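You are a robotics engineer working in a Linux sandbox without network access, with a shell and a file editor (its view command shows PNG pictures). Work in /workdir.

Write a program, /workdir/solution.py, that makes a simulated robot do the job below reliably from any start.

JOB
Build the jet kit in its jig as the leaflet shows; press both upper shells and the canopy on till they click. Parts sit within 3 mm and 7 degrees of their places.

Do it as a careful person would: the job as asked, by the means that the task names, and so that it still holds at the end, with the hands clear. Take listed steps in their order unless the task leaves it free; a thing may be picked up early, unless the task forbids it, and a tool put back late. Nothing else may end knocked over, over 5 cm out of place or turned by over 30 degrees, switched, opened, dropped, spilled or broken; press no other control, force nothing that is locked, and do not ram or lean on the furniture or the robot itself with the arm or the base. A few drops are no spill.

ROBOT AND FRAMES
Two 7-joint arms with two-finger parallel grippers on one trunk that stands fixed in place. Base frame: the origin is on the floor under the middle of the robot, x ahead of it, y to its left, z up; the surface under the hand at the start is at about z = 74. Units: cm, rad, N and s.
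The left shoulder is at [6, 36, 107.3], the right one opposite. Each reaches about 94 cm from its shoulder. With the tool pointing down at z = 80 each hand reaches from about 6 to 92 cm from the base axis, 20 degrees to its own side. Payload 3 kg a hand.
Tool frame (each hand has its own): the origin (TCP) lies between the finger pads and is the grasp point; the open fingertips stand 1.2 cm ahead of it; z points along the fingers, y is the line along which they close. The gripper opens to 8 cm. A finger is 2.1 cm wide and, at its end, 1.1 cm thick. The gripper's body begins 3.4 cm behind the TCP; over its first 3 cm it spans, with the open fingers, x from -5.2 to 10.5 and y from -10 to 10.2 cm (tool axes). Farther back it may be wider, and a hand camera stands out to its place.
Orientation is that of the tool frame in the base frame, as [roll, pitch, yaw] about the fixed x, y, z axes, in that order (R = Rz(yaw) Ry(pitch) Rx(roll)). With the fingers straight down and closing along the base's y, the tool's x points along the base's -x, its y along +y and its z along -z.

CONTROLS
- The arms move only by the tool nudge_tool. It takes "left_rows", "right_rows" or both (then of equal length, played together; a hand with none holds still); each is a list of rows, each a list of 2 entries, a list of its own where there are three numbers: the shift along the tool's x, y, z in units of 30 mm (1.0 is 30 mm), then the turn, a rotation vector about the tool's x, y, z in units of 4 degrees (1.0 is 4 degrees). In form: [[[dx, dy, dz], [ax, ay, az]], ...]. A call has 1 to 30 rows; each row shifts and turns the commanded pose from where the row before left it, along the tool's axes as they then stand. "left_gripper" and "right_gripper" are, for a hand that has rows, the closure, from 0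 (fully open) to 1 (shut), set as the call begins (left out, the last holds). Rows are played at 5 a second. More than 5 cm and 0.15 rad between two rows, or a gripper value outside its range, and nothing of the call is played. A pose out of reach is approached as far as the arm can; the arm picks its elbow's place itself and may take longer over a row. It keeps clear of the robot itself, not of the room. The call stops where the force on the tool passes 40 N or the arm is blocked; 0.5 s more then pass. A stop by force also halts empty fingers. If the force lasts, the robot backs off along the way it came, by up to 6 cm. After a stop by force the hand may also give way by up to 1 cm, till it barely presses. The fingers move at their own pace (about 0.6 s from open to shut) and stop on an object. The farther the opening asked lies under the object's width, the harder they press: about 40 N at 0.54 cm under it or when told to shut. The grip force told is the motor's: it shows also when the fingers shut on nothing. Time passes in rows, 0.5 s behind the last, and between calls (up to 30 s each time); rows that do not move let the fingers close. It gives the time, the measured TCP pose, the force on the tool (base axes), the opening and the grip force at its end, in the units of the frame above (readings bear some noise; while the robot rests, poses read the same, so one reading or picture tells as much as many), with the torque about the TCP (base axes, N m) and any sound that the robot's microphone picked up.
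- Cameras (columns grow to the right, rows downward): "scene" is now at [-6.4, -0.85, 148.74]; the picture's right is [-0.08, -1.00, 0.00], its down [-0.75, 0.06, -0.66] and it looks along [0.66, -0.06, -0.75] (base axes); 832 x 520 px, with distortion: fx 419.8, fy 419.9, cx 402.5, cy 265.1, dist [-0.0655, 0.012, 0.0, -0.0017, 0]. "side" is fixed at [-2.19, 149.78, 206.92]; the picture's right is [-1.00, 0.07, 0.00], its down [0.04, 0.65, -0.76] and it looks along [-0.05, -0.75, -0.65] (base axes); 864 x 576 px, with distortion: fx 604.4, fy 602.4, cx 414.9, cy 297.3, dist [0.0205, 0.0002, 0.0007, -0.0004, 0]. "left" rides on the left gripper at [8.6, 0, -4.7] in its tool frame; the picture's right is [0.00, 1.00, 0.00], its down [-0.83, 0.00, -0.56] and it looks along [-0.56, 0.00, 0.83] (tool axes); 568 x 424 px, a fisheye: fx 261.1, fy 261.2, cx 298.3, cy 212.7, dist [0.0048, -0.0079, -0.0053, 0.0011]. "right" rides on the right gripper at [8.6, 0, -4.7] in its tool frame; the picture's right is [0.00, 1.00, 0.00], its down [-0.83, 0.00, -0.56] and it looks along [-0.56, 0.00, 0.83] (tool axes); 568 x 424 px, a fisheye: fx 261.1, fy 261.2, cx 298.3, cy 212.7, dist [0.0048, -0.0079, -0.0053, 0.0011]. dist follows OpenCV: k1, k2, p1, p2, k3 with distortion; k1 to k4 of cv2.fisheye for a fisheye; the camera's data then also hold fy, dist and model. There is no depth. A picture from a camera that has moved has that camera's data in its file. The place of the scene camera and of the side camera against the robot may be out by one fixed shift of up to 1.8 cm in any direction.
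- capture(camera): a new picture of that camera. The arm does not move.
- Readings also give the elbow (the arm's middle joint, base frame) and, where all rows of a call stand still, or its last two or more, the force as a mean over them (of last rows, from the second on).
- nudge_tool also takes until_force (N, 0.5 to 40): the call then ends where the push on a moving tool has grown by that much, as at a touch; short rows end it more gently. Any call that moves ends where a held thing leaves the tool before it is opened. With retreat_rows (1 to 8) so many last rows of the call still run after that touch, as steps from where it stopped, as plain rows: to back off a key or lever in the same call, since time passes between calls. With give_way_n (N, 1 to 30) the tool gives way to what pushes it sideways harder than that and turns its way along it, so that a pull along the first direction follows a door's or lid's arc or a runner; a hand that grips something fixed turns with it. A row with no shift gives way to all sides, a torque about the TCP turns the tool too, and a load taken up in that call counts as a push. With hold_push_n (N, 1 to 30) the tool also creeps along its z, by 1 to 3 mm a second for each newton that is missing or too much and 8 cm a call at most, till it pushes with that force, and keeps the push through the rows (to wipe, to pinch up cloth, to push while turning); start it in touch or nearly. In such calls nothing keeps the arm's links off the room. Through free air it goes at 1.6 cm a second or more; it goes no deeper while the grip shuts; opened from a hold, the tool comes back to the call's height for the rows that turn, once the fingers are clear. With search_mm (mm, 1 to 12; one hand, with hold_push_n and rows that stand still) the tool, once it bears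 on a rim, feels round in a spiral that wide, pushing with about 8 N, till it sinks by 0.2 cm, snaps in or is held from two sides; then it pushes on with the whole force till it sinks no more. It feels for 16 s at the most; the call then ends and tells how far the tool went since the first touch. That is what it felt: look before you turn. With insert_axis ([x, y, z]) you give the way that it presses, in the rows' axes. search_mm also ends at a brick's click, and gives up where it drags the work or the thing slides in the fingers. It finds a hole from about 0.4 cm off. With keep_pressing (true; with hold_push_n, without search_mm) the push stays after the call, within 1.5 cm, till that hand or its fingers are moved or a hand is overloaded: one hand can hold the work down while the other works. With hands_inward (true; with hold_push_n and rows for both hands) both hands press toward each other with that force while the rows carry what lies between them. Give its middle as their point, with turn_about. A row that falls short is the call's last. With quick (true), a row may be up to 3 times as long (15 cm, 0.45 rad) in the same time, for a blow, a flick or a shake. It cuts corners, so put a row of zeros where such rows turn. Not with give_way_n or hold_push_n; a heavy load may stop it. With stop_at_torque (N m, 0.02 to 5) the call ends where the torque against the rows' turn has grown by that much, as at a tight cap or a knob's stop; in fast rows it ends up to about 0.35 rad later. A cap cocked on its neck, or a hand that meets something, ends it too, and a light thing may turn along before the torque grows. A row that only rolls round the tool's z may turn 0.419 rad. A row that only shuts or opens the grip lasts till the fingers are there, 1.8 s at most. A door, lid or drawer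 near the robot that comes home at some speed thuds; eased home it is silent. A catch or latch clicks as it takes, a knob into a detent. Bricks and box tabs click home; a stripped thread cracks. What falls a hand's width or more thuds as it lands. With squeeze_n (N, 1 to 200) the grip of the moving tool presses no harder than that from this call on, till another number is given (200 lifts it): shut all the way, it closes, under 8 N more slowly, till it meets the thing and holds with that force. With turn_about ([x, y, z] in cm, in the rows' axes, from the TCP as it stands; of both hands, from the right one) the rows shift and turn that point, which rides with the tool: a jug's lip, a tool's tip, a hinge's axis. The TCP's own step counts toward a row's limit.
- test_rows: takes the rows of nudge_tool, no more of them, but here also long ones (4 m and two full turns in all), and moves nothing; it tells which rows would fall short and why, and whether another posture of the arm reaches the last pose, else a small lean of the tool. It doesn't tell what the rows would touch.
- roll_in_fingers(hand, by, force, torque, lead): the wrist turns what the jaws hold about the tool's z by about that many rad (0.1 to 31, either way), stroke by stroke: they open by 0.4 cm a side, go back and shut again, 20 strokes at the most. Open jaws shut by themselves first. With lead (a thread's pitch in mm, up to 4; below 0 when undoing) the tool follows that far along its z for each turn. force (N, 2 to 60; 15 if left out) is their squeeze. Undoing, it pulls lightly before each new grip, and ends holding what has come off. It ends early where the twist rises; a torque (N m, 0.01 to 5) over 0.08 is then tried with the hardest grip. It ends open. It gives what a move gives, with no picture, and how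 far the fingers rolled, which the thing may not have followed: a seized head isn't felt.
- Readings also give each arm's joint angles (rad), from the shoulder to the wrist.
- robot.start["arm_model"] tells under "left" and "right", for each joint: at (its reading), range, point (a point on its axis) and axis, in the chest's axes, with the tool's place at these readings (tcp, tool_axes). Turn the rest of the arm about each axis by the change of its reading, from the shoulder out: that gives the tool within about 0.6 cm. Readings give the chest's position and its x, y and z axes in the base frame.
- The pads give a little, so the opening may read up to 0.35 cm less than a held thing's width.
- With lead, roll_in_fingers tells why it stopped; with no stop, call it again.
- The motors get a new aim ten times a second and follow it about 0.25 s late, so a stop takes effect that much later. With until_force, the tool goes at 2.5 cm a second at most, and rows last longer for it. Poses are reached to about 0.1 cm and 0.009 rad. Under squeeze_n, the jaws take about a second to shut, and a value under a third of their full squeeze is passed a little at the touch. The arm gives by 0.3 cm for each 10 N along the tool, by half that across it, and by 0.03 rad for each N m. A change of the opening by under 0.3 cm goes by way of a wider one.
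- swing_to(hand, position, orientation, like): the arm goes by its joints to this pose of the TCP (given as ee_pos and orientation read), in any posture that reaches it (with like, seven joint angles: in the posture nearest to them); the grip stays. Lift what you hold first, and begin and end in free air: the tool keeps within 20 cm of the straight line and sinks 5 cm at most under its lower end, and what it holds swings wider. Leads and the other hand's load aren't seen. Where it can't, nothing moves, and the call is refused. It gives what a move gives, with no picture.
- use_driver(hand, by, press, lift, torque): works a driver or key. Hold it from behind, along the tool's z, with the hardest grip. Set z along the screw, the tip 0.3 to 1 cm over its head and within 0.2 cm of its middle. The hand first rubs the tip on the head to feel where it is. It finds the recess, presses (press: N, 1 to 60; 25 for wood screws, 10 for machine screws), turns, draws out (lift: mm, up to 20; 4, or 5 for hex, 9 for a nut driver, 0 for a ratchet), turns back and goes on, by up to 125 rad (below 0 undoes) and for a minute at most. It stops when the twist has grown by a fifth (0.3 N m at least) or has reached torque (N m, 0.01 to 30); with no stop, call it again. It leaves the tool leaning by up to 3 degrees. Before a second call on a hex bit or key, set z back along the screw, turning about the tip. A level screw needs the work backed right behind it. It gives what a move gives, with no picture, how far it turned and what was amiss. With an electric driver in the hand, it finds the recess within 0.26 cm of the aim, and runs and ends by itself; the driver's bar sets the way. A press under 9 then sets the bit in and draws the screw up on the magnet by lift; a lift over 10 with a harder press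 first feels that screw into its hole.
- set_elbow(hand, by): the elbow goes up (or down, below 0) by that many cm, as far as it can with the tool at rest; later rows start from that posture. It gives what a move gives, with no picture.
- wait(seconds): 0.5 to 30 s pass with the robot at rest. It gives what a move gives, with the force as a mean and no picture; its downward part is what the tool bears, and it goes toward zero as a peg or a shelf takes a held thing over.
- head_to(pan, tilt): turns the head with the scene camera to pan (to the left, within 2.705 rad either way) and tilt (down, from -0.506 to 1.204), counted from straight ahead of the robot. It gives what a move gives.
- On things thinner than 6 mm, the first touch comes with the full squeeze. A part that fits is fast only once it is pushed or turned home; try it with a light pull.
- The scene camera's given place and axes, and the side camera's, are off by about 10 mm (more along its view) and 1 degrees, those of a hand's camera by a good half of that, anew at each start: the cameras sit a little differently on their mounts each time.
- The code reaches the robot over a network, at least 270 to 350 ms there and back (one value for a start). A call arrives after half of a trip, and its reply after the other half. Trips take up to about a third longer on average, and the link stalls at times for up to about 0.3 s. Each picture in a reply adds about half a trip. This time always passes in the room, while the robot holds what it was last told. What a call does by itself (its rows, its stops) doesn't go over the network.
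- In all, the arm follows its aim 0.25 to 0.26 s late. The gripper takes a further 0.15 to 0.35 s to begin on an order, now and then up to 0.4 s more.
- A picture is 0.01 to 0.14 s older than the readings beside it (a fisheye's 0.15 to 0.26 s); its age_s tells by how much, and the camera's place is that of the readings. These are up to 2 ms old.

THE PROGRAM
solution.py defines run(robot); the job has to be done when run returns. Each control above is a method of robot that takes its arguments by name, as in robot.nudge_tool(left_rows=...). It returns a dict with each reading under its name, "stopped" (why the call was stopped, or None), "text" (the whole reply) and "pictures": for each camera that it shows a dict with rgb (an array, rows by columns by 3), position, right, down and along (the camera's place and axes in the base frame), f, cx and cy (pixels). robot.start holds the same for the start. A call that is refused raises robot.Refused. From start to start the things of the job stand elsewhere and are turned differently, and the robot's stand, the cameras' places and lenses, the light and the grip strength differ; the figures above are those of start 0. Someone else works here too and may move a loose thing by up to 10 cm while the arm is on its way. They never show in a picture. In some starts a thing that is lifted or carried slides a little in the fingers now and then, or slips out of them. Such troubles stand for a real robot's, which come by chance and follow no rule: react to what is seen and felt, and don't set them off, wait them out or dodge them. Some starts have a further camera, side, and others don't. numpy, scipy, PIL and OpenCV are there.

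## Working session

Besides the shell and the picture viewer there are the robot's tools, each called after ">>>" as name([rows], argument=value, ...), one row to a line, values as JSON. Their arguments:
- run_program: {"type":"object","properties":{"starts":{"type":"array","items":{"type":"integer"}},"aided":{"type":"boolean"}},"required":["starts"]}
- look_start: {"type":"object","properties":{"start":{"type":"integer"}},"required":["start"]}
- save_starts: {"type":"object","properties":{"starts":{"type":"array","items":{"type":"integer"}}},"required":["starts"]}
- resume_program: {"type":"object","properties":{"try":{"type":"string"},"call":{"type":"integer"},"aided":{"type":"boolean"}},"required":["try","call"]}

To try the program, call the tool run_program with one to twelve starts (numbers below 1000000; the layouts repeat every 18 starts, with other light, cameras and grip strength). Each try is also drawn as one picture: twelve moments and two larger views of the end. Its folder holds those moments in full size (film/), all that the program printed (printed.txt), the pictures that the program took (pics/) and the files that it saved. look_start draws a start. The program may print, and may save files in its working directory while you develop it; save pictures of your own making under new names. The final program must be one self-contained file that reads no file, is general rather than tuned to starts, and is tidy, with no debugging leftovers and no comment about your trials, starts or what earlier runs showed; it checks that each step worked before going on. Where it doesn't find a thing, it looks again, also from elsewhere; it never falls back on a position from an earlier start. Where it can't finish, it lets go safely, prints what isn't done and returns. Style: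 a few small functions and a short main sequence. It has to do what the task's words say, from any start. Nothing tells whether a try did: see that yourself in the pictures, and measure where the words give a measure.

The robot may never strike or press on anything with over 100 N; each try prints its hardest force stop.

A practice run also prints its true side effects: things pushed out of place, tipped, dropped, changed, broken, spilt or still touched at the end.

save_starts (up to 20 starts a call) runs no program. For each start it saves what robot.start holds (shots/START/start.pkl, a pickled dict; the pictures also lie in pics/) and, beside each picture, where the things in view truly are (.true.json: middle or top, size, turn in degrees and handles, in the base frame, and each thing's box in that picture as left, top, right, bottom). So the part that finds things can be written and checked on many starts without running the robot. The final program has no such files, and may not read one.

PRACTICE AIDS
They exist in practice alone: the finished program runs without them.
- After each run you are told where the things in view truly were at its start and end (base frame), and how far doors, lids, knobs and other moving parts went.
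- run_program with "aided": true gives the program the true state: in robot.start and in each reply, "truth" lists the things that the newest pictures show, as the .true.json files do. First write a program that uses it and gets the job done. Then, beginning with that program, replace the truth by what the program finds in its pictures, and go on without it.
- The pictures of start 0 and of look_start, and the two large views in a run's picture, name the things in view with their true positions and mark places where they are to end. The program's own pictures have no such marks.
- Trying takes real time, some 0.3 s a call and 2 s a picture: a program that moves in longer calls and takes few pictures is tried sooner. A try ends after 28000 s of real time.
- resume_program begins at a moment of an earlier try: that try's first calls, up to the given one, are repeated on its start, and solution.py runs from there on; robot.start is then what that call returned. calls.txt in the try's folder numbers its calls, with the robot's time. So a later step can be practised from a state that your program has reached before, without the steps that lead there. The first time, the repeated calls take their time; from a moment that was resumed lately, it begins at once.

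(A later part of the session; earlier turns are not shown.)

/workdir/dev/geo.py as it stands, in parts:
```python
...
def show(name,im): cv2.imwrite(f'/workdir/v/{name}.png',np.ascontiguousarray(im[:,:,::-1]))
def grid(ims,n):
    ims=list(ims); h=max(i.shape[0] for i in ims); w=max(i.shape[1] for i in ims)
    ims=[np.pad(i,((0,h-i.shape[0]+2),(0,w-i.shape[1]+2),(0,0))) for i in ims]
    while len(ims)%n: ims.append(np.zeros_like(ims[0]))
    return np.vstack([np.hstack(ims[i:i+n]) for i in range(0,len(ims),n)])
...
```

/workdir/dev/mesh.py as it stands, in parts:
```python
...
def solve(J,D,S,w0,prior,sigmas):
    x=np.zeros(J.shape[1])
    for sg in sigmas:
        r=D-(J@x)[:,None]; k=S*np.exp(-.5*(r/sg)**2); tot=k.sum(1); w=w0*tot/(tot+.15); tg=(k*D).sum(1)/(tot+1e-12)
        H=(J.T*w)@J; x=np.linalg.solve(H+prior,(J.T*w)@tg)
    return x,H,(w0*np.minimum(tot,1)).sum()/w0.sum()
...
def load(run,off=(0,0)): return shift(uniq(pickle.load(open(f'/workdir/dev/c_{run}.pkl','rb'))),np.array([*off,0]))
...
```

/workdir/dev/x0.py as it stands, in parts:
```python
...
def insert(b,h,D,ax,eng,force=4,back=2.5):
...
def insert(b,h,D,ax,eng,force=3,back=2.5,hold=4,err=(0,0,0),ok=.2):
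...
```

>>> resume_program(try="019_start0", call=474, aided=true)

```text
start 0: the program crashed; ended at 1027 s after 55 calls; force stops 0; side effects: none; picture: runs/020_start0/film.png
truly, at the start (base frame, cm): nose ballast middle [56.5, 39.0, 74.7], turned -143.0 degrees; cockpit tub middle [46.5, -14.3, 75.0], turned 83.0 degrees; ejection seat middle [47.3, 2.3, 75.5], turned -3.0 degrees; ejection seat middle [47.2, -8.3, 75.5], turned -111.0 degrees; air intake middle [64.4, 16.6, 76.1], turned -160.0 degrees; jet engine middle [54.5, -11.2, 76.0], turned -180.0 degrees; exhaust nozzle middle [53.0, -29.1, 76.1], turned 18.0 degrees; port kit wing middle [72.8, -31.0, 76.7], turned -90.0 degrees; tail fin middle [52.5, -41.9, 77.9], turned -90.0 degrees; air intake middle [57.7, 7.2, 76.1], turned -148.0 degrees; jet engine middle [54.5, -21.0, 76.0], turned -180.0 degrees; exhaust nozzle middle [53.0, -34.9, 76.1], turned 18.0 degrees; starboard kit wing middle [71.7, -41.0, 76.7], turned -90.0 degrees; tail fin middle [57.3, -41.9, 77.9], turned -90.0 degrees; spar carrier middle [72.7, 22.0, 76.2], turned -90.0 degrees; tailplane middle [71.9, 35.8, 75.9], turned -151.0 degrees
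truly, at the end (base frame, cm): cockpit tub middle [65.6, 4.1, 78.6], turned -90.0 degrees; ejection seat middle [65.6, 5.4, 79.5], turned -90.0 degrees; ejection seat middle [65.6, 2.7, 79.5], turned -90.0 degrees; air intake middle [68.8, 2.5, 78.7], turned -90.0 degrees; exhaust nozzle middle [67.5, -20.2, 78.7], turned 0.0 degrees; port kit wing middle [55.7, -6.4, 78.4], turned -89.0 degrees; tail fin middle [63.5, -16.1, 83.4], turned -89.0 degrees; air intake middle [62.6, 2.4, 78.7], turned -90.0 degrees; exhaust nozzle middle [64.1, -20.2, 78.7], turned 0.0 degrees; starboard kit wing middle [75.8, -6.2, 78.4], turned -89.0 degrees; tail fin middle [65.9, -16.9, 81.1], turned -74.0 degrees; spar carrier middle [65.7, -5.2, 78.8], turned -90.0 degrees; tailplane middle [65.8, -18.0, 78.5], turned -90.0 degrees; nose cone middle [65.6, 13.2, 78.2], turned 155.0 degrees; upper fuselage middle [65.8, -9.3, 79.8], turned -89.0 degrees; cockpit shell middle [65.7, 5.0, 79.0], turned -90.0 degrees
starboard kit wing call 1
pick [-0.11  0.03  0.09] gap 6.07 23.3 [-0.3, -1.5, 0.0] 
  touch [-0.02  3.66  0.1 ] 
   rub 0.15 [-0.07  3.64  0.12] [4.2, 0.3, -0.1] 5.6  
   rub 0.25 [-0.12  2.89  0.01] [-0.1, 0.2, -0.4] 5.9  
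  touch [-0.08  1.73  0.13] 
   rub 0.15 [-0.09  0.11  0.09] [-0.5, 2.4, -0.2] 8.8  
  creep 0.19/1 0.28/2 0.42/2heard: pop [-0.42 -0.06  0.1 ]
  open 6.56 [0.4, -0.3, -0.5] 
  true [ 6.5 10.1  3.1] -90.0 3
port kit wing call 28
pick [0.07 0.02 0.04] gap 5.93 23.6 [-1.1, 3.0, 6.6] 
  touch [-0.03  0.09  0.06] 
  creep 0.04/5 [ 0.04  0.   -0.01]
  open 6.4 [-0.3, 0.1, 0.3] 
  true [ 6.4 -9.8  3.4] -89.0 1
REFUSED [69.965 -3.    92.278] 2.65 [0.322 1.232 0.284 0.475 0.002 1.935 0.493] it found no way there; nothing moved
Traceback (most recent call last):
  File "solution.py", line 189, in run
    view(b,R,[65.5,-3,79],22,0,0,'end'); view(b,R,[65.5,-3,79],22,0,50,'end'); view(b,R,[65.5,-6,79],18,90,60,'end')
    ~~~~^^^^^^^^^^^^^^^^^^^^^^^^^^^^^^^
  File "solution.py", line 93, in view
    travel(b,h,Tm(p,R)); b.go(h,p); return b.snap(h,tag)
    ~~~~~~^^^^^^^^^^^^^
  File "solution.py", line 74, in travel
    assert b.swing(h,[p[0],p[1],max(up,p[2])],T[:3,:3])
           ~~~~~~~^^^^^^^^^^^^^^^^^^^^^^^^^^^^^^^^^^^^^
AssertionError
```

View /workdir/runs/020_start0/film.png

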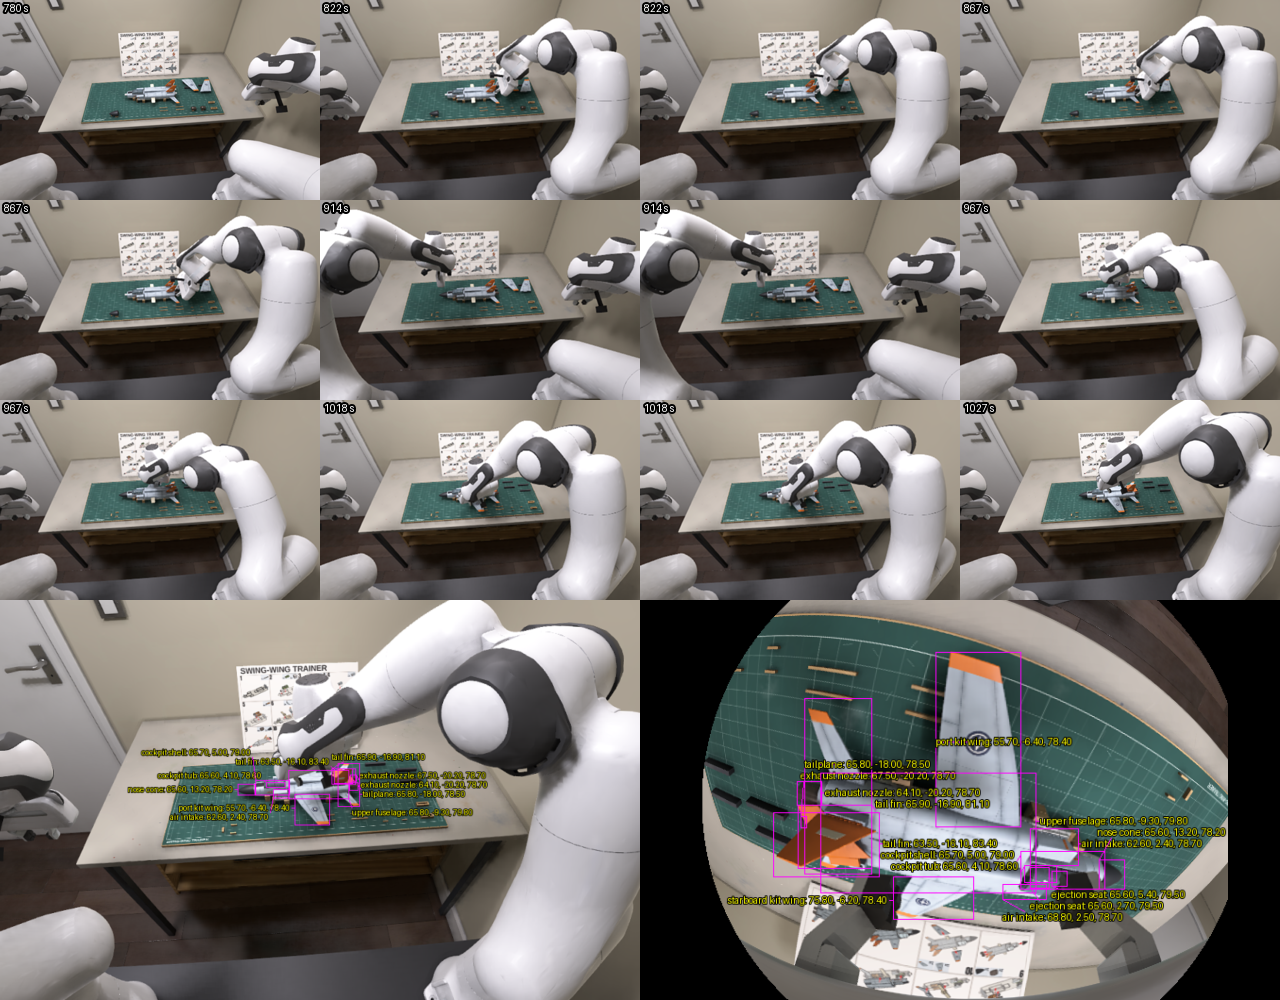

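```bash
cd /workdir; ls runs/020_start0/pics runs/020_start0/film
```

```text
runs/020_start0/film:
00_780s.png
01_822s.png
02_822s.png
03_867s.png
04_867s.png
05_914s.png
06_914s.png
07_967s.png
08_967s.png
09_1018s.png
10_1018s.png
11_1027s.png

runs/020_start0/pics:
550_right.json
550_right.png
562_right.json
562_right.png
565_right.json
565_right.png
579_right.json
579_right.png
588_right.json
588_right.png
591_right.json
591_right.png
```

```bash
cd /workdir
df -h /workdir | tail -1; python3 -c "
import pickle,numpy as np
s=pickle.load(open('shots/0/start.pkl','rb'))
print(s.keys())
for h in ('left','right'):
  for k,v in s['arm_model'][h].items(): print(h,k,v)
print({k:v for k,v in s['pictures']['left'].items() if k!='rgb'})
print({k:v for k,v in s['pictures']['scene'].items() if k!='rgb'})
for i in range(18):
  s=pickle.load(open(f'shots/{i}/start.pkl','rb')); print(i,s['left_ee_pos'],s['right_ee_pos'],[v for k,v in s.items() if 'head' in k or 'chest pos' in k], s['arm_model']['left']['point'][0])
"; cat runs/020_start0/pics/562_right.json
```

```text
/dev/vda        252G  2.2G   80G   3% /
dict_keys(['stopped', 'text', 'time_s', 'left_ee_pos', 'left_orientation', 'left_force', 'left_moment', 'left_finger_gap', 'left_grasp_force', 'left_joint angles', 'left_elbow', 'right_ee_pos', 'right_orientation', 'right_force', 'right_moment', 'right_finger_gap', 'right_grasp_force', 'right_joint angles', 'right_elbow', 'chest position', 'chest axes', 'head pan, tilt', 'pictures', 'arm_model'])
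left at [0.21607, 0.10699, 0.14259, 2.07258, -0.0185, 0.96307, 0.36879]
left range [[-2.86234, 2.86234], [-1.72788, 1.72788], [-2.86234, 2.86234], [0.10472, 3.03687], [-2.86234, 2.86234], [-0.57596, 3.12414], [-3.64774, 2.07694]]
left point [[6.0, 36.0, 0.0], [6.0, 36.0, 0.0], [9.3, 35.28, 31.42], [16.98, 32.39, 30.55], [50.83, 19.48, 15.39], [50.83, 19.48, 15.39], [59.04, 16.31, 4.69]]
left axis [[0.0, 0.0, -1.0], [0.2144, 0.9767, 0.0], [-0.1043, 0.0229, -0.9943], [0.3503, 0.9365, -0.0152], [-0.7659, 0.2957, 0.571], [0.3602, 0.9329, 0.0], [0.0, 0.0, 1.0]]
left slides [False, False, False, False, False, False, False]
left tcp [59.04, 16.31, -5.31]
left tool_axes [[-1.0, -0.0004, 0.0], [-0.0004, 1.0, 0.0], [0.0, 0.0, -1.0]]
right at [0.20665, -0.07505, 0.08727, 2.34328, 0.00855, 0.87319, 0.2878]
right range [[-2.86234, 2.86234], [-1.72788, 1.72788], [-2.86234, 2.86234], [0.10472, 3.03687], [-2.86234, 2.86234], [-0.57596, 3.12414], [-3.64774, 2.07694]]
right point [[6.0, -36.0, 0.0], [6.0, -36.0, 0.0], [3.68, -36.49, 31.51], [11.55, -34.1, 32.13], [44.83, -24.16, 13.78], [44.83, -24.16, 13.78], [53.27, -21.66, 3.08]]
right axis [[0.0, 0.0, 1.0], [-0.2051, 0.9787, 0.0], [-0.0734, -0.0154, 0.9972], [-0.2895, 0.9572, -0.0065], [0.7348, 0.2178, -0.6424], [-0.2842, 0.9588, 0.0], [0.0001, 0.0, -1.0]]
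right slides [False, False, False, False, False, False, False]
right tcp [53.27, -21.66, -6.92]
right tool_axes [[-1.0, -0.0004, -0.0001], [-0.0004, 1.0, 0.0], [0.0001, 0.0, -1.0]]
{'position': array([ 50.44,  16.32, 106.77]), 'right': array([ 1.e-03,  1.e+00, -4.e-04]), 'down': array([ 8.269e-01, -6.000e-04,  5.622e-01]), 'along': array([ 0.5622, -0.001 , -0.8269]), 'f': 261.1, 'cx': 298.3, 'cy': 212.7, 'fy': 261.2, 'dist': array([ 0.0048, -0.0079, -0.0053,  0.0011]), 'model': 'fisheye', 'age_s': 0.257}
{'position': array([ -6.4 ,  -0.85, 148.74]), 'right': array([-0.0838, -0.9965,  0.    ]), 'down': array([-0.7461,  0.0628, -0.6629]), 'along': array([ 0.6606, -0.0556, -0.7487]), 'f': 419.8, 'cx': 402.5, 'cy': 265.1, 'fy': 419.9, 'dist': array([-0.0655,  0.012 ,  0.    , -0.0017,  0.    ]), 'model': 'radial', 'age_s': 0.044}
0 [59.04, 16.33, 101.99] [53.28, -21.66, 100.38] [[-0.01, -0.0, 107.3], [-0.084, 0.846]] [6.0, 36.0, 0.0]
1 [54.87, 24.66, 105.13] [64.43, -24.61, 101.2] [[-0.01, -0.01, 107.31], [0.138, 0.785]] [6.0, 36.0, 0.0]
2 [58.18, 20.88, 108.89] [52.8, -37.08, 109.75] [[0.01, -0.0, 107.31], [-0.063, 0.853]] [6.0, 36.0, 0.0]
3 [56.58, 20.81, 101.82] [60.01, -18.46, 111.19] [[-0.0, -0.0, 107.29], [0.103, 0.929]] [6.0, 36.0, 0.0]
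4 [50.82, 31.93, 102.81] [64.44, -24.78, 110.19] [[0.01, -0.02, 107.3], [0.178, 0.883]] [6.0, 36.0, 0.0]
5 [56.35, 18.89, 110.07] [51.18, -27.36, 109.8] [[0.01, -0.01, 107.29], [0.11, 0.866]] [6.0, 36.0, 0.0]
6 [62.57, 28.0, 104.07] [55.12, -29.29, 101.96] [[0.01, 0.01, 107.3], [0.176, 0.878]] [6.0, 36.0, 0.0]
7 [49.67, 15.84, 109.81] [57.91, -34.45, 104.02] [[0.01, 0.01, 107.31], [-0.047, 0.909]] [6.0, 36.0, 0.0]
8 [58.08, 23.35, 105.42] [51.31, -19.0, 106.55] [[-0.01, 0.0, 107.3], [0.065, 0.805]] [6.0, 36.0, 0.0]
9 [51.34, 21.11, 100.46] [51.71, -28.6, 104.6] [[0.02, 0.01, 107.32], [-0.033, 0.74]] [6.0, 36.0, 0.0]
10 [64.04, 16.56, 105.27] [44.42, -25.95, 102.7] [[-0.0, -0.01, 107.31], [0.164, 0.939]] [6.0, 36.0, 0.0]
11 [63.02, 22.65, 107.96] [46.18, -27.54, 103.39] [[-0.01, -0.01, 107.3], [-0.087, 0.843]] [6.0, 36.0, 0.0]
12 [55.81, 23.27, 104.04] [58.06, -27.83, 103.14] [[-0.01, -0.01, 107.31], [0.009, 0.89]] [6.0, 36.0, 0.0]
13 [56.46, 32.65, 107.16] [57.83, -23.11, 100.8] [[0.01, -0.01, 107.33], [0.272, 0.956]] [6.0, 36.0, 0.0]
14 [49.2, 17.91, 100.42] [56.85, -28.46, 104.25] [[-0.01, -0.01, 107.3], [0.098, 0.766]] [6.0, 36.0, 0.0]
15 [67.08, 18.64, 102.72] [61.98, -22.36, 108.46] [[-0.0, -0.01, 107.3], [0.108, 0.927]] [6.0, 36.0, 0.0]
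16 [53.18, 21.9, 102.15] [61.23, -23.25, 109.76] [[-0.0, -0.01, 107.32], [0.134, 0.833]] [6.0, 36.0, 0.0]
17 [50.48, 25.42, 108.88] [52.59, -27.04, 105.79] [[-0.0, -0.01, 107.29], [-0.04, 0.773]] [6.0, 36.0, 0.0]
{"position": [81.16, -9.62, 85.54], "right": [-0.3307, -0.9438, -0.0031], "down": [-0.8469, 0.2953, 0.4424], "along": [-0.4165, 0.149, -0.8969], "f": 261.1, "cx": 298.3, "cy": 212.7, "fy": 261.2, "dist": [0.0048, -0.0079, -0.0053, 0.0011], "model": "fisheye", "age_s": 0.202}
```

```bash
cd /workdir; python3 -c "
import sys; sys.path.insert(0,'dev')
from geo import *
import glob
fs=sorted(glob.glob('runs/011_start0/pics/*.png')); print(len(fs))
ims=[cv2.imread(f)[:,:,::-1] for f in fs]
print(fs)
show('a',grid([ims[i] for i in (0,2,4,8,12,16)],3))
"
```

```text
23
['runs/011_start0/pics/000_left.png', 'runs/011_start0/pics/000_right.png', 'runs/011_start0/pics/000_scene.png', 'runs/011_start0/pics/000_side.png', 'runs/011_start0/pics/020_right.png', 'runs/011_start0/pics/048_left.png', 'runs/011_start0/pics/078_right.png', 'runs/011_start0/pics/100_right.png', 'runs/011_start0/pics/125_left.png', 'runs/011_start0/pics/146_left.png', 'runs/011_start0/pics/169_right.png', 'runs/011_start0/pics/193_right.png', 'runs/011_start0/pics/215_left.png', 'runs/011_start0/pics/231_left.png', 'runs/011_start0/pics/236_left.png', 'runs/011_start0/pics/240_left.png', 'runs/011_start0/pics/244_left.png', 'runs/011_start0/pics/249_left.png', 'runs/011_start0/pics/253_left.png', 'runs/011_start0/pics/257_left.png', 'runs/011_start0/pics/261_left.png', 'runs/011_start0/pics/266_left.png', 'runs/011_start0/pics/270_left.png']
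```

View /workdir/v/a.png

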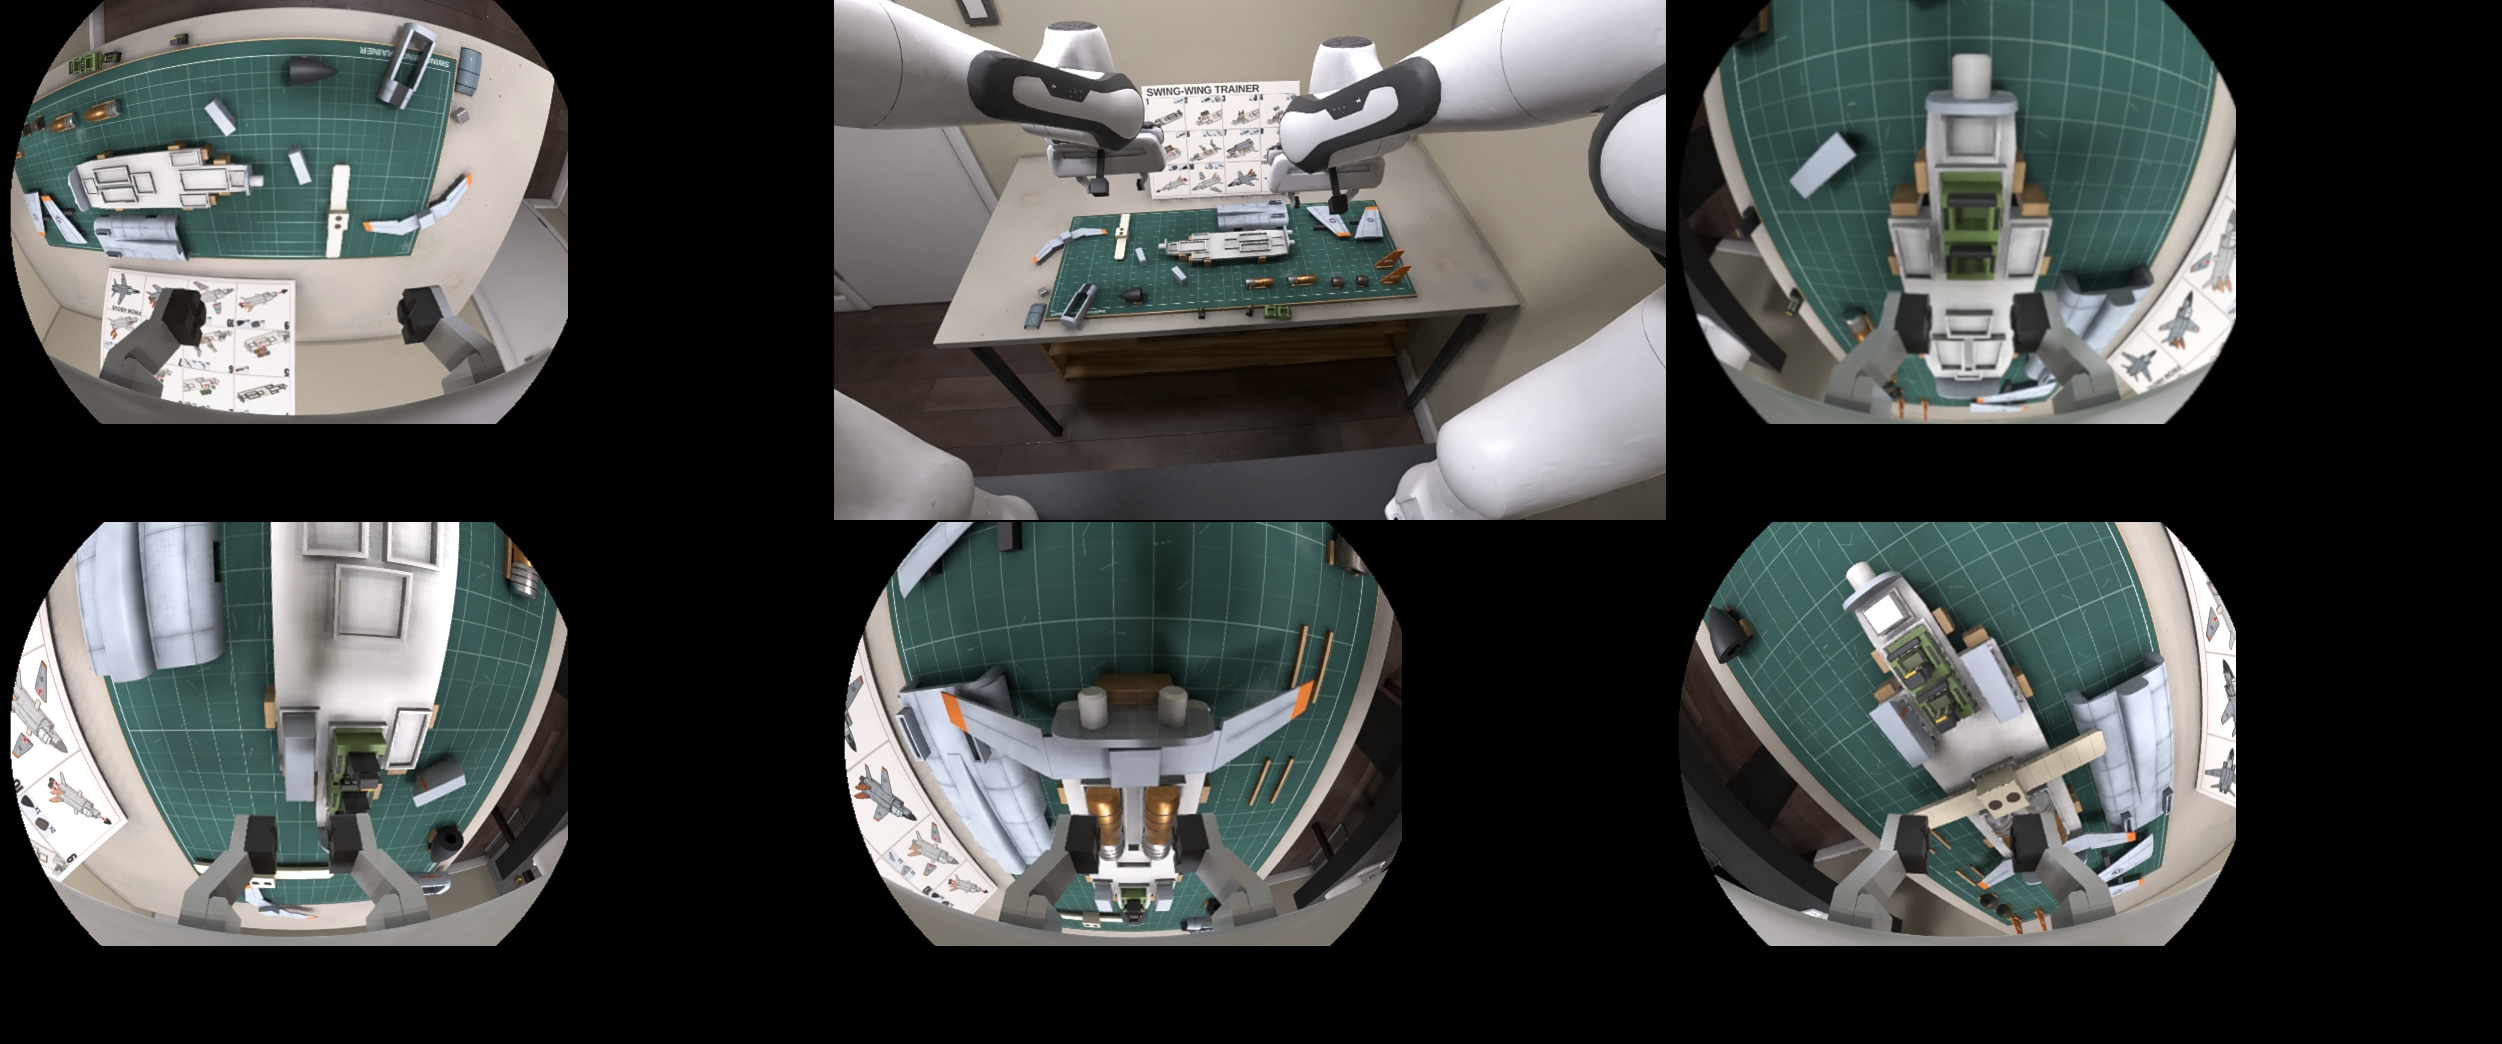

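```bash
mkdir -p /workdir/src; cd /workdir/src; cat > a_base.py <<'E'
"""Build the swing-wing trainer kit in its jig.

The hand cameras are calibrated on the grid of the cutting mat. Each part is found by matching its
shape to pictures, gripped where the hand has room both at the part and at its place, measured again
in the fingers, eased in by touch, and looked at afterwards. Lengths are in cm, angles in degrees.
A part's frame has x aft, y to starboard and z up; the jet's and the mat's have z = 0 on the mat.
"""
import itertools
from dataclasses import dataclass, field

import cv2
import numpy as np
from numpy.linalg import inv, norm
from scipy.spatial.transform import Rotation

cv2.setNumThreads(1)


class Trouble(Exception):
    """A step did not work out."""


# ---------------------------------------------------------------- poses

def turn(x=0, y=0, z=0):
    return Rotation.from_euler("xyz", (x, y, z), degrees=True).as_matrix()


def pose(at=(0, 0, 0), axes=np.eye(3)):
    result = np.eye(4)
    result[:3, :3], result[:3, 3] = axes, at
    return result


def twist(step):
    """The pose for a shift and a rotation vector (rad)."""
    return pose(step[:3], Rotation.from_rotvec(step[3:]).as_matrix())


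def difference(start, end):
    """The shift and rotation vector that lead from one pose to another, in the axes of the first."""
    step = inv(start) @ end
    return np.r_[step[:3, 3], Rotation.from_matrix(step[:3, :3]).as_rotvec()]


def shifted(frame, by):
    return pose(frame[:3, 3] + by, frame[:3, :3])


def between(start, end, count):
    step = difference(start, end)
    return [start @ twist(step * share) for share in np.linspace(0, 1, count + 1)[1:]]


def moved(frame, points):
    return np.asarray(points) @ frame[:3, :3].T + frame[:3, 3]


def unit(vectors):
    return vectors / (norm(vectors, axis=-1, keepdims=True) + 1e-12)


def dot(a, b):
    return np.einsum("...i,...i", a, b)


def lattice(*axes):
    return np.stack(np.meshgrid(*axes, indexing="ij"), -1).astype(float)


UP = np.array([0.0, 0.0, 1.0])
FINGERS_DOWN = turn(y=180)
E
cat > d_arm.py <<'E'


# ---------------------------------------------------------------- arms

STILL = [[0, 0, 0], [0, 0, 0]]
FULL_OPENING = 8.0


class Arm:
    """One arm with its gripper and its hand camera."""

    def __init__(self, robot, side):
        self.robot, self.side = robot, side
        self.model = {key: np.array(value, float) for key, value in robot.start["arm_model"][side].items()}
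        self.chest = pose(robot.start["chest position"], np.transpose(robot.start["chest axes"]))
        self.shoulder = moved(self.chest, self.model["point"][0])
        self.read(robot.start)
        self.aim = self.tool
        self.given_mount = inv(self.tool) @ given_camera(robot.start["pictures"][side])
        self.mount = self.given_mount

    def read(self, reply):
        def value(name):
            return np.array(reply[f"{self.side}_{name}"], float)
        self.tool = pose(value("ee_pos"), turn(*np.degrees(value("orientation"))))
        self.joints, self.gap, self.force = value("joint angles"), float(value("finger_gap")), value("force")
        self.stopped = reply["stopped"]
        self.heard = " ".join(line for line in reply["text"].splitlines() if line.startswith("heard"))

    def chain(self, joints):
        """Tool poses, joint points and joint axes for rows of joint angles."""
        frames, points, axes = np.tile(self.chest, (len(joints), 1, 1)), [], []
        for axis, point, angle in zip(unit(self.model["axis"]), self.model["point"], (joints - self.model["at"]).T):
            points.append(frames[:, :3] @ np.r_[point, 1])
            axes.append(frames[:, :3, :3] @ axis)
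            step = np.tile(np.eye(4), (len(joints), 1, 1))
            step[:, :3, :3] = Rotation.from_rotvec(angle[:, None] * axis).as_matrix()
            step[:, :3, 3] = point - step[:, :3, :3] @ point
            frames = frames @ step
        return frames @ pose(self.model["tcp"], self.model["tool_axes"].T), np.stack(points, 1), np.stack(axes, 1)

    def postures(self, tools):
        """Elbow-up joint angles for tool poses, and how strained each is (infinite if out of reach)."""
        tools = np.array(tools)
        low, high = self.model["range"].T + [[.15], [-.15]]
        low[3] = .7
        out = tools[:, :3, 3] - 21 * tools[:, :3, 2] - self.shoulder
        joints = np.tile([0, .4, 0, 1.7, 0, 1, (low[6] + high[6]) / 2], (len(tools), 1))
        joints[:, 0] = np.arctan2(out[:, 1], out[:, 0]) * self.model["axis"][0, 2]
        now, _, axes = self.chain(joints)
        joints[:, 6] += dot(axes[:, 6], Rotation.from_matrix(tools[:, :3, :3] @ now[:, :3, :3].mT).as_rotvec())
        upright = np.diag([0, 0, .02, 0, .002, 0, 0])
        for damping in np.geomspace(100, .01, 14):
            joints = np.clip(joints, low, high)
            now, points, axes = self.chain(joints)
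            error = np.c_[tools[:, :3, 3] - now[:, :3, 3],
                          30 * Rotation.from_matrix(tools[:, :3, :3] @ now[:, :3, :3].mT).as_rotvec()]
            slope = np.concatenate([np.cross(axes, now[:, None, :3, 3] - points), 30 * axes], 2)
            step = np.linalg.solve(slope @ slope.mT + upright + damping * np.eye(7),
                                   slope @ error[..., None] - (joints @ upright)[..., None])[..., 0]
            joints = joints + np.clip(step, -.4, .4)
        room = np.minimum(joints - low, high - joints)
        strain = (np.clip(1 - room / .4, 0, None) ** 2).sum(1) + .3 * joints[:, 2] ** 2
        return joints, np.where((norm(error, axis=1) < .05) & (room.min(1) > -.01), strain, np.inf)

    def play(self, rows, opening=None, **options):
        if opening is not None:
            options[f"{self.side}_gripper"] = float(np.clip(1 - opening / FULL_OPENING, 0, 1))
        self.read(self.robot.nudge_tool(**{f"{self.side}_rows": rows}, **options))

    def follow(self, path, rest=1, **options):
        """Take the tool through these poses, a row each; False if it was stopped on the way."""
        steps = [difference(a, b) for a, b in zip([self.aim] + path, path)]
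        rows = [[(step[:3] / 3).tolist(), (np.degrees(step[3:]) / 4).tolist()] for step in steps] + [STILL] * rest
        for first in range(0, len(rows), 30):
            self.play(rows[first:first + 30], **options)
            if self.stopped:
                break
        lag = difference(path[-1], self.tool)
        arrived = not self.stopped and norm(lag[:3]) < .7 and norm(lag[3:]) < .04
        self.aim = self.tool if self.stopped else path[-1]
        return arrived

    def glide(self, target, stride=4.0, **options):
        step = difference(self.aim, target)
        count = int(max(norm(step[:3]) / stride, norm(step[3:]) / .13)) + 1
        return self.follow(between(self.aim, target, count), **options)

    def swing(self, target):
        """Go by the joints to a pose in free air."""
        (joints,), _ = self.postures([target])
        try:
            self.read(self.robot.swing_to(hand=self.side, position=target[:3, 3].tolist(), like=joints.tolist(),
                                          orientation=Rotation.from_matrix(target[:3, :3]).as_euler("xyz").tolist()))
        except self.robot.Refused:
            return False
        self.aim = self.tool if self.stopped else target
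        return not self.stopped

    def picture(self):
        return Picture(self.robot.capture(camera=self.side)["pictures"][self.side], self)
E
cat > c_pic.py <<'E'


# ---------------------------------------------------------------- pictures

MAT_CORNERS = np.array([(-37.0, -17.0), (47.0, 17.0)])
MAT_THICKNESS = 1.0
GRID_PITCH = np.array([1.9905, 1.978])
GRID_HEIGHT = 0.045


def given_camera(shot):
    axes = np.column_stack([shot["right"], shot["down"], shot["along"]])
    return pose(shot["position"], Rotation.from_matrix(axes).as_matrix())


class Picture:
    """A picture and the camera that took it; a hand camera sits where its arm's calibration says."""

    def __init__(self, shot, arm=None):
        self.rgb, self.arm, self.given = shot["rgb"], arm, given_camera(shot)
        self.focal, self.centre = np.array([shot["f"], shot.get("fy", shot["f"])]), np.array([shot["cx"], shot["cy"]])
        self.dist, self.fisheye = np.array(shot.get("dist", [0] * 5), float), shot.get("model") == "fisheye"
        if arm:
            self.tool, self.gap = self.given @ inv(arm.given_mount), arm.gap

    @property
    def camera(self):
        return self.tool @ self.arm.mount if self.arm else self.given

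    @property
    def eye(self):
        return self.camera[:3, 3]

    def project(self, points):
        local, k = moved(inv(self.camera), points), self.dist
        across = np.hypot(local[..., 0], local[..., 1]) + 1e-9
        angle = np.arctan2(across, local[..., 2])
        if self.fisheye:
            radius = angle * np.polyval([k[3], k[2], k[1], k[0], 1], angle ** 2)
        else:
            radius = np.tan(np.minimum(angle, 1.0))
            radius = radius * np.polyval([k[4], k[1], k[0], 1], radius ** 2)
        return (self.centre + self.focal * local[..., :2] * (radius / across)[..., None]).astype(np.float32)

    def sample(self, image, pixels):
        flat = pixels.reshape(len(pixels), -1, 2).astype(np.float32)
        return cv2.remap(image, flat, None, cv2.INTER_LINEAR).reshape(pixels.shape[:-1] + image.shape[2:])

    def plan_view(self, frame, xs, ys, z=0.0):
        """The picture as it lies on a level of a frame, indexed by x and y, and where it shows that level."""
        points = moved(frame, lattice(xs, ys, [z])[:, :, 0])
        pixels = self.project(points)
        return self.sample(self.rgb, pixels).astype(np.float32), self.shows(pixels)

    def shows(self, pixels):
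        inside = (pixels > 2).all(-1) & (pixels < np.array(self.rgb.shape[1::-1]) - 3).all(-1)
        if not self.arm:
            return inside
        finger = self.project(moved(self.tool, (1.1, 0, 1.25)))
        return inside & (norm(pixels - self.centre, axis=-1) < self.focal[0]) & (pixels[..., 1] < finger[1] - 6)


def is_mat(rgb):
    red, green, blue = np.moveaxis(rgb.astype(np.float32), -1, 0)
    return (green > 1.2 * red + 3) & (green > .9 * blue) & (blue > 1.05 * red)


def mat_outline(pictures, guess, cell):
    """The frame of the mat, from the green in a plan view about a guessed frame."""
    xs, ys = np.arange(-75, 85, cell), np.arange(-55, 55, cell)
    green, seen = np.zeros((2, len(xs), len(ys)), np.float32)
    for picture in pictures:
        view, shown = picture.plan_view(guess, xs, ys)
        green += is_mat(cv2.blur(view, (3, 3))) & shown
        seen += shown
    mask = cv2.morphologyEx((green > .5 * seen).astype(np.uint8), cv2.MORPH_OPEN, np.ones((3, 3)))
    mask = cv2.morphologyEx(mask, cv2.MORPH_CLOSE, np.ones((int(3 / cell) | 1,) * 2))
    outlines = cv2.findContours(mask, cv2.RETR_EXTERNAL, cv2.CHAIN_APPROX_NONE)[0]
    if not outlines:
        return None
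    corners = cv2.boxPoints(cv2.minAreaRect(max(outlines, key=cv2.contourArea)))[:, ::-1] * cell + (xs[0], ys[0])
    short, long = sorted(np.diff(corners[:3], axis=0), key=norm)
    if np.abs(np.array([norm(long), norm(short)]) / np.ptp(MAT_CORNERS, axis=0) - 1).max() > .15:
        return None
    middle = pose((*corners.mean(0), 0), turn(z=np.degrees(np.arctan(long[1] / long[0]))))
    return guess @ middle @ pose((*-MAT_CORNERS.mean(0), 0))


def grid_marks(picture, mat, per_cm=16):
    """Rays (in the camera's axes) to points on the mat's grid lines, and the mat axis that each line crosses."""
    eye = moved(inv(mat), picture.eye)
    span = np.arange(-.8, .8, 1 / per_cm / eye[2]) * eye[2]
    view, shown = picture.plan_view(mat, eye[0] + span, eye[1] + span, GRID_HEIGHT)
    green, level = (is_mat(cv2.blur(view, (9, 9))) & shown).astype(np.uint8), np.log(view.mean(2) + 10)
    points, crossed = [], []
    for axis, (plain, image) in enumerate([(green.T, level.T), (green, level)]):
        plain = cv2.erode(plain, np.ones((21, 9), np.uint8), borderValue=0)[::per_cm] > 0
        image = cv2.blur(image, (1, 17))[::per_cm]
        ridge = cv2.GaussianBlur(image, (9, 1), 1) - cv2.GaussianBlur(image, (21, 1), 3)
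        row, column = np.nonzero(plain & (ridge > .012) & (ridge == cv2.dilate(ridge, np.ones((1, 25)))))
        before, at, after = (ridge[row, column + k] for k in (-1, 0, 1))
        across, along = span[column] + (before - after) / (before - 2 * at + after) / 2 / per_cm, span[row * per_cm]
        points.append(np.c_[(along, across) if axis else (across, along)] + eye[:2])
        crossed += [axis] * len(row)
    points = np.c_[np.vstack(points), np.full(len(crossed), GRID_HEIGHT)]
    return unit(moved(inv(picture.camera) @ mat, points)), np.array(crossed, int)


def grid_equations(pictures, marks, mat):
    """For all marks: where they fall across their lines, and how that varies with the mount and the mat."""
    rows = []
    for picture, (rays, axis) in zip(pictures, marks):
        camera, each = inv(mat) @ picture.camera, np.arange(len(axis))
        rays = rays @ camera[:3, :3].T
        reach = rays * ((GRID_HEIGHT - camera[2, 3]) / rays[:, 2])[:, None]
        hits, across = camera[:3, 3] + reach, np.eye(3)[axis]
        slope = across - np.outer(rays[each, axis] / rays[:, 2], UP)
        pixel = norm(reach, axis=1) * norm(slope, axis=1) / picture.focal[0]
        rows.append(np.c_[axis, hits[each, axis], pixel, slope @ camera[:3, :3], np.cross(reach, slope) @ camera[:3, :3],
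                          -across[:, :2], -np.cross(hits, across)[:, 2]])
    rows = np.vstack(rows)
    return rows[:, 0].astype(int), rows[:, 1], rows[:, 2], rows[:, 3:]


def calibrate(arm, pictures, mat):
    """Correct a hand camera's mount till the grid lines in all its pictures agree; gives the grid's frame."""
    marks = [grid_marks(picture, mat) for picture in pictures]
    axis, place, _, slope = (column[::5] for column in grid_equations(pictures, marks, mat))
    if len(axis) < 100:
        raise Trouble("the mat's grid cannot be seen")
    shifts = lattice(*[np.arange(-1.5, 1.6, .25)] * 3).reshape(-1, 3)
    shifts = shifts[norm(shifts, axis=1) < 1.6]
    phases = np.exp(2j * np.pi / GRID_PITCH[axis] * (place + shifts @ slope[:, :3].T))
    phases = np.stack([phases[:, axis == k].mean(1) for k in (0, 1)], 1)
    best = np.abs(phases).sum(1).argmax()
    arm.mount = arm.mount @ pose(shifts[best])
    grid = mat @ pose((*np.angle(phases[best]) / 2 / np.pi * GRID_PITCH, 0))
    for count, spread in enumerate([5, 4, 3, 2, 1.5, 1, .7, .5, .5, .5, .5]):
        if count == 7:
            marks = [grid_marks(picture, grid) for picture in pictures]
        axis, place, pixel, slope = grid_equations(pictures, marks, grid)
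        miss = ((place / GRID_PITCH[axis] + .5) % 1 - .5) * GRID_PITCH[axis] / pixel
        weight = (1 + (miss / spread) ** 2) ** -.5
        step = -np.linalg.lstsq(slope * (weight / pixel)[:, None], miss * weight, rcond=None)[0]
        arm.mount, grid = arm.mount @ twist(step[:6]), grid @ twist([*step[6:8], 0, 0, 0, step[8]])
    return grid, np.median(np.abs(miss))
E
cat > /tmp/x.py <<'E'

import pickle,time
np.set_printoptions(precision=3,suppress=True,linewidth=160)
def run(robot):
    t0=time.process_time()
    arms=[Arm(robot,s) for s in('left','right')]
    park=lambda a:a.swing(pose((30,np.sign(a.shoulder[1])*55,102),FINGERS_DOWN))
    for a in arms: print(park(a))
    r=robot.capture(camera='scene'); scene=Picture(r['pictures']['scene']); truth=r.get('truth')
    mat=mat_outline([scene],pose((62,0,75),turn(z=-90)),.4); print(mat[:3,3],mat[:2,0])
    pics=[]
    for a,cols in zip(arms,((-44,-27,-10),(41,24,7))):
        for k,(y,spin) in enumerate(((-15,0),(0,90),(15,180))):
            for x in cols[::(1,-1)[k%2]]:
                R=turn(z=spin*(-1 if a.side=='left' else 1))@turn(y=18)@FINGERS_DOWN
                T=pose(moved(mat,(x,y,23))-R@a.mount[:3,3],R); q,s=a.postures([T])
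                ok=np.isfinite(s[0]) and a.swing(T)
                if not ok: print('no',a.side,x,y,s,q); continue
                a.glide(T); pics.append(a.picture())
        park(a)
    mat=mat_outline(pics,mat,.3); print(mat[:3,3],mat[:2,0])
    for a in arms:
        g,m=calibrate(a,[p for p in pics if p.arm is a],mat); d=difference(a.given_mount,a.mount); print(a.side,d[:3],np.degrees(d[3:]),g[:3,3],g[:2,0],round(m,2))
    mat=mat_outline(pics,mat,.3); print(mat[:3,3],mat[:2,0],time.process_time()-t0)
    for a in arms: a.robot=None
    pickle.dump(dict(pics=[dict(vars(p),arm=p.arm.side) for p in pics],scene=vars(scene),arms=[vars(a) for a in arms],mat=mat,truth=truth),open('log.pkl','wb'))
E
cd /workdir; cat src/a_base.py src/c_pic.py src/d_arm.py /tmp/x.py > solution.py; cat > dev/t_ik.py <<'E'
exec(open('/workdir/solution.py').read())
class R: start=pickle.load(open('/workdir/shots/0/start.pkl','rb'))
a=Arm(R,'left'); print(a.given_mount)
Ts=[pose((x,y,77),turn(z=s)@turn(y=l)@FINGERS_DOWN) for x in(30,50,70,80,85) for y in(0,36) for s in range(-180,180,30) for l in(0,30)]
t=time.time(); q,s=a.postures(Ts); print(time.time()-t,len(Ts)); print(s.reshape(10,12,2).transpose(2,0,1).round(1))
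t=time.time(); a.postures(Ts[:1]); print(time.time()-t)
E
python3 dev/t_ik.py
```

```text
[[-0.002 -0.827 -0.562  8.6  ]
 [ 1.    -0.001 -0.001 -0.007]
 [ 0.    -0.562  0.827 -4.78 ]
 [ 0.     0.     0.     1.   ]]
0.107666015625 240
[[[0.1 0.1 0.1 0.1 0.1 0.1 0.1 0.1 inf inf 0.1 0.1]
  [inf inf inf inf inf inf inf inf inf inf inf inf]
  [0.  0.  0.  0.  0.  0.  0.  0.  0.3 inf inf 0. ]
  [0.  0.  0.  0.  0.  0.  0.  0.  0.  0.  inf inf]
  [0.  0.  0.  0.  0.  0.  0.  0.  0.  inf inf 0. ]
  [0.  0.  0.  0.  0.  0.  0.  0.  0.  0.  inf inf]
  [inf inf inf inf inf inf inf inf inf inf inf inf]
  [0.  0.  0.  0.  0.  0.  0.  0.  0.  0.  inf inf]
  [inf inf inf inf inf inf inf inf inf inf inf inf]
  [0.6 0.6 0.6 0.6 0.6 0.6 0.6 0.6 0.6 0.6 inf inf]]

 [[inf 0.  0.  0.  0.  0.  0.  0.  inf inf inf inf]
  [inf inf inf inf inf 0.8 0.7 0.8 inf inf inf inf]
  [0.2 inf 0.  0.  0.  0.  0.  0.  inf inf 0.9 0.8]
  [inf inf inf 0.  0.  0.  0.  0.  0.  0.  inf inf]
  [0.  inf 0.  1.  inf inf inf inf 0.  inf inf 0. ]
  [0.3 0.1 inf 0.  0.  0.  0.  0.  0.  0.  inf inf]
  [0.  0.2 inf inf inf inf inf inf inf 0.8 inf 0.2]
  [0.  0.  inf 0.  inf inf inf inf inf 0.  inf inf]
  [inf inf inf inf inf inf inf inf inf inf inf 1. ]
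  [0.  0.  0.  inf inf inf inf inf inf inf 0.  inf]]]
0.01891636848449707
```

```bash
cd /workdir; python3 - <<'E'
import json,glob,numpy as np
for i in range(18):
    T={}
    for f in glob.glob(f'shots/{i}/pics/*.true.json'):
        d=json.load(open(f)); d=d if isinstance(d,list) else d.get('things',d)
        for t in d: T[(t['name'],tuple(t['centre']))]=t
    o=[]
    for (n,c),t in T.items():
        r=min(np.hypot(c[0]-6,c[1]-s) for s in(36,-36))
        if r<33 or r>79: o.append(f"{n.split()[-1]}({c[0]:.0f},{c[1]:.0f}) r{r:.0f} y{t['yaw']:.0f} t{t['tilt']}")
    print(i,len(T),'; '.join(o))
E
```

```text
0 16 
1 16 carrier(90,32) r84 y-70 t0; tailplane(88,48) r83 y-145 t8
2 16 
3 16 seat(34,-29) r29 y-10 t0; fin(38,-37) r32 y-90 t0; nozzle(38,-30) r33 y18 t90
4 16 
5 16 
6 16 
7 16 tub(38,36) r32 y25 t17
8 16 
9 16 intake(83,13) r80 y77 t0; tailplane(89,39) r83 y39 t15
10 16 tub(26,13) r31 y-90 t0; seat(38,32) r33 y-107 t0; nozzle(33,-19) r32 y18 t90; fin(32,-32) r27 y-90 t0; nozzle(33,-25) r29 y18 t90; fin(37,-32) r32 y-90 t0
11 16 
12 16 
13 16 tub(29,17) r30 y165 t0; fin(32,-27) r28 y-90 t0; nozzle(33,-20) r31 y18 t90; fin(37,-27) r33 y-90 t0
14 16 intake(90,15) r86 y134 t0
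15 16 seat(32,-22) r30 y102 t0; fin(38,-37) r32 y-90 t0; nozzle(38,-30) r33 y18 t90
16 16 
17 16 seat(92,17) r88 y133 t0; intake(88,5) r88 y29 t0
```

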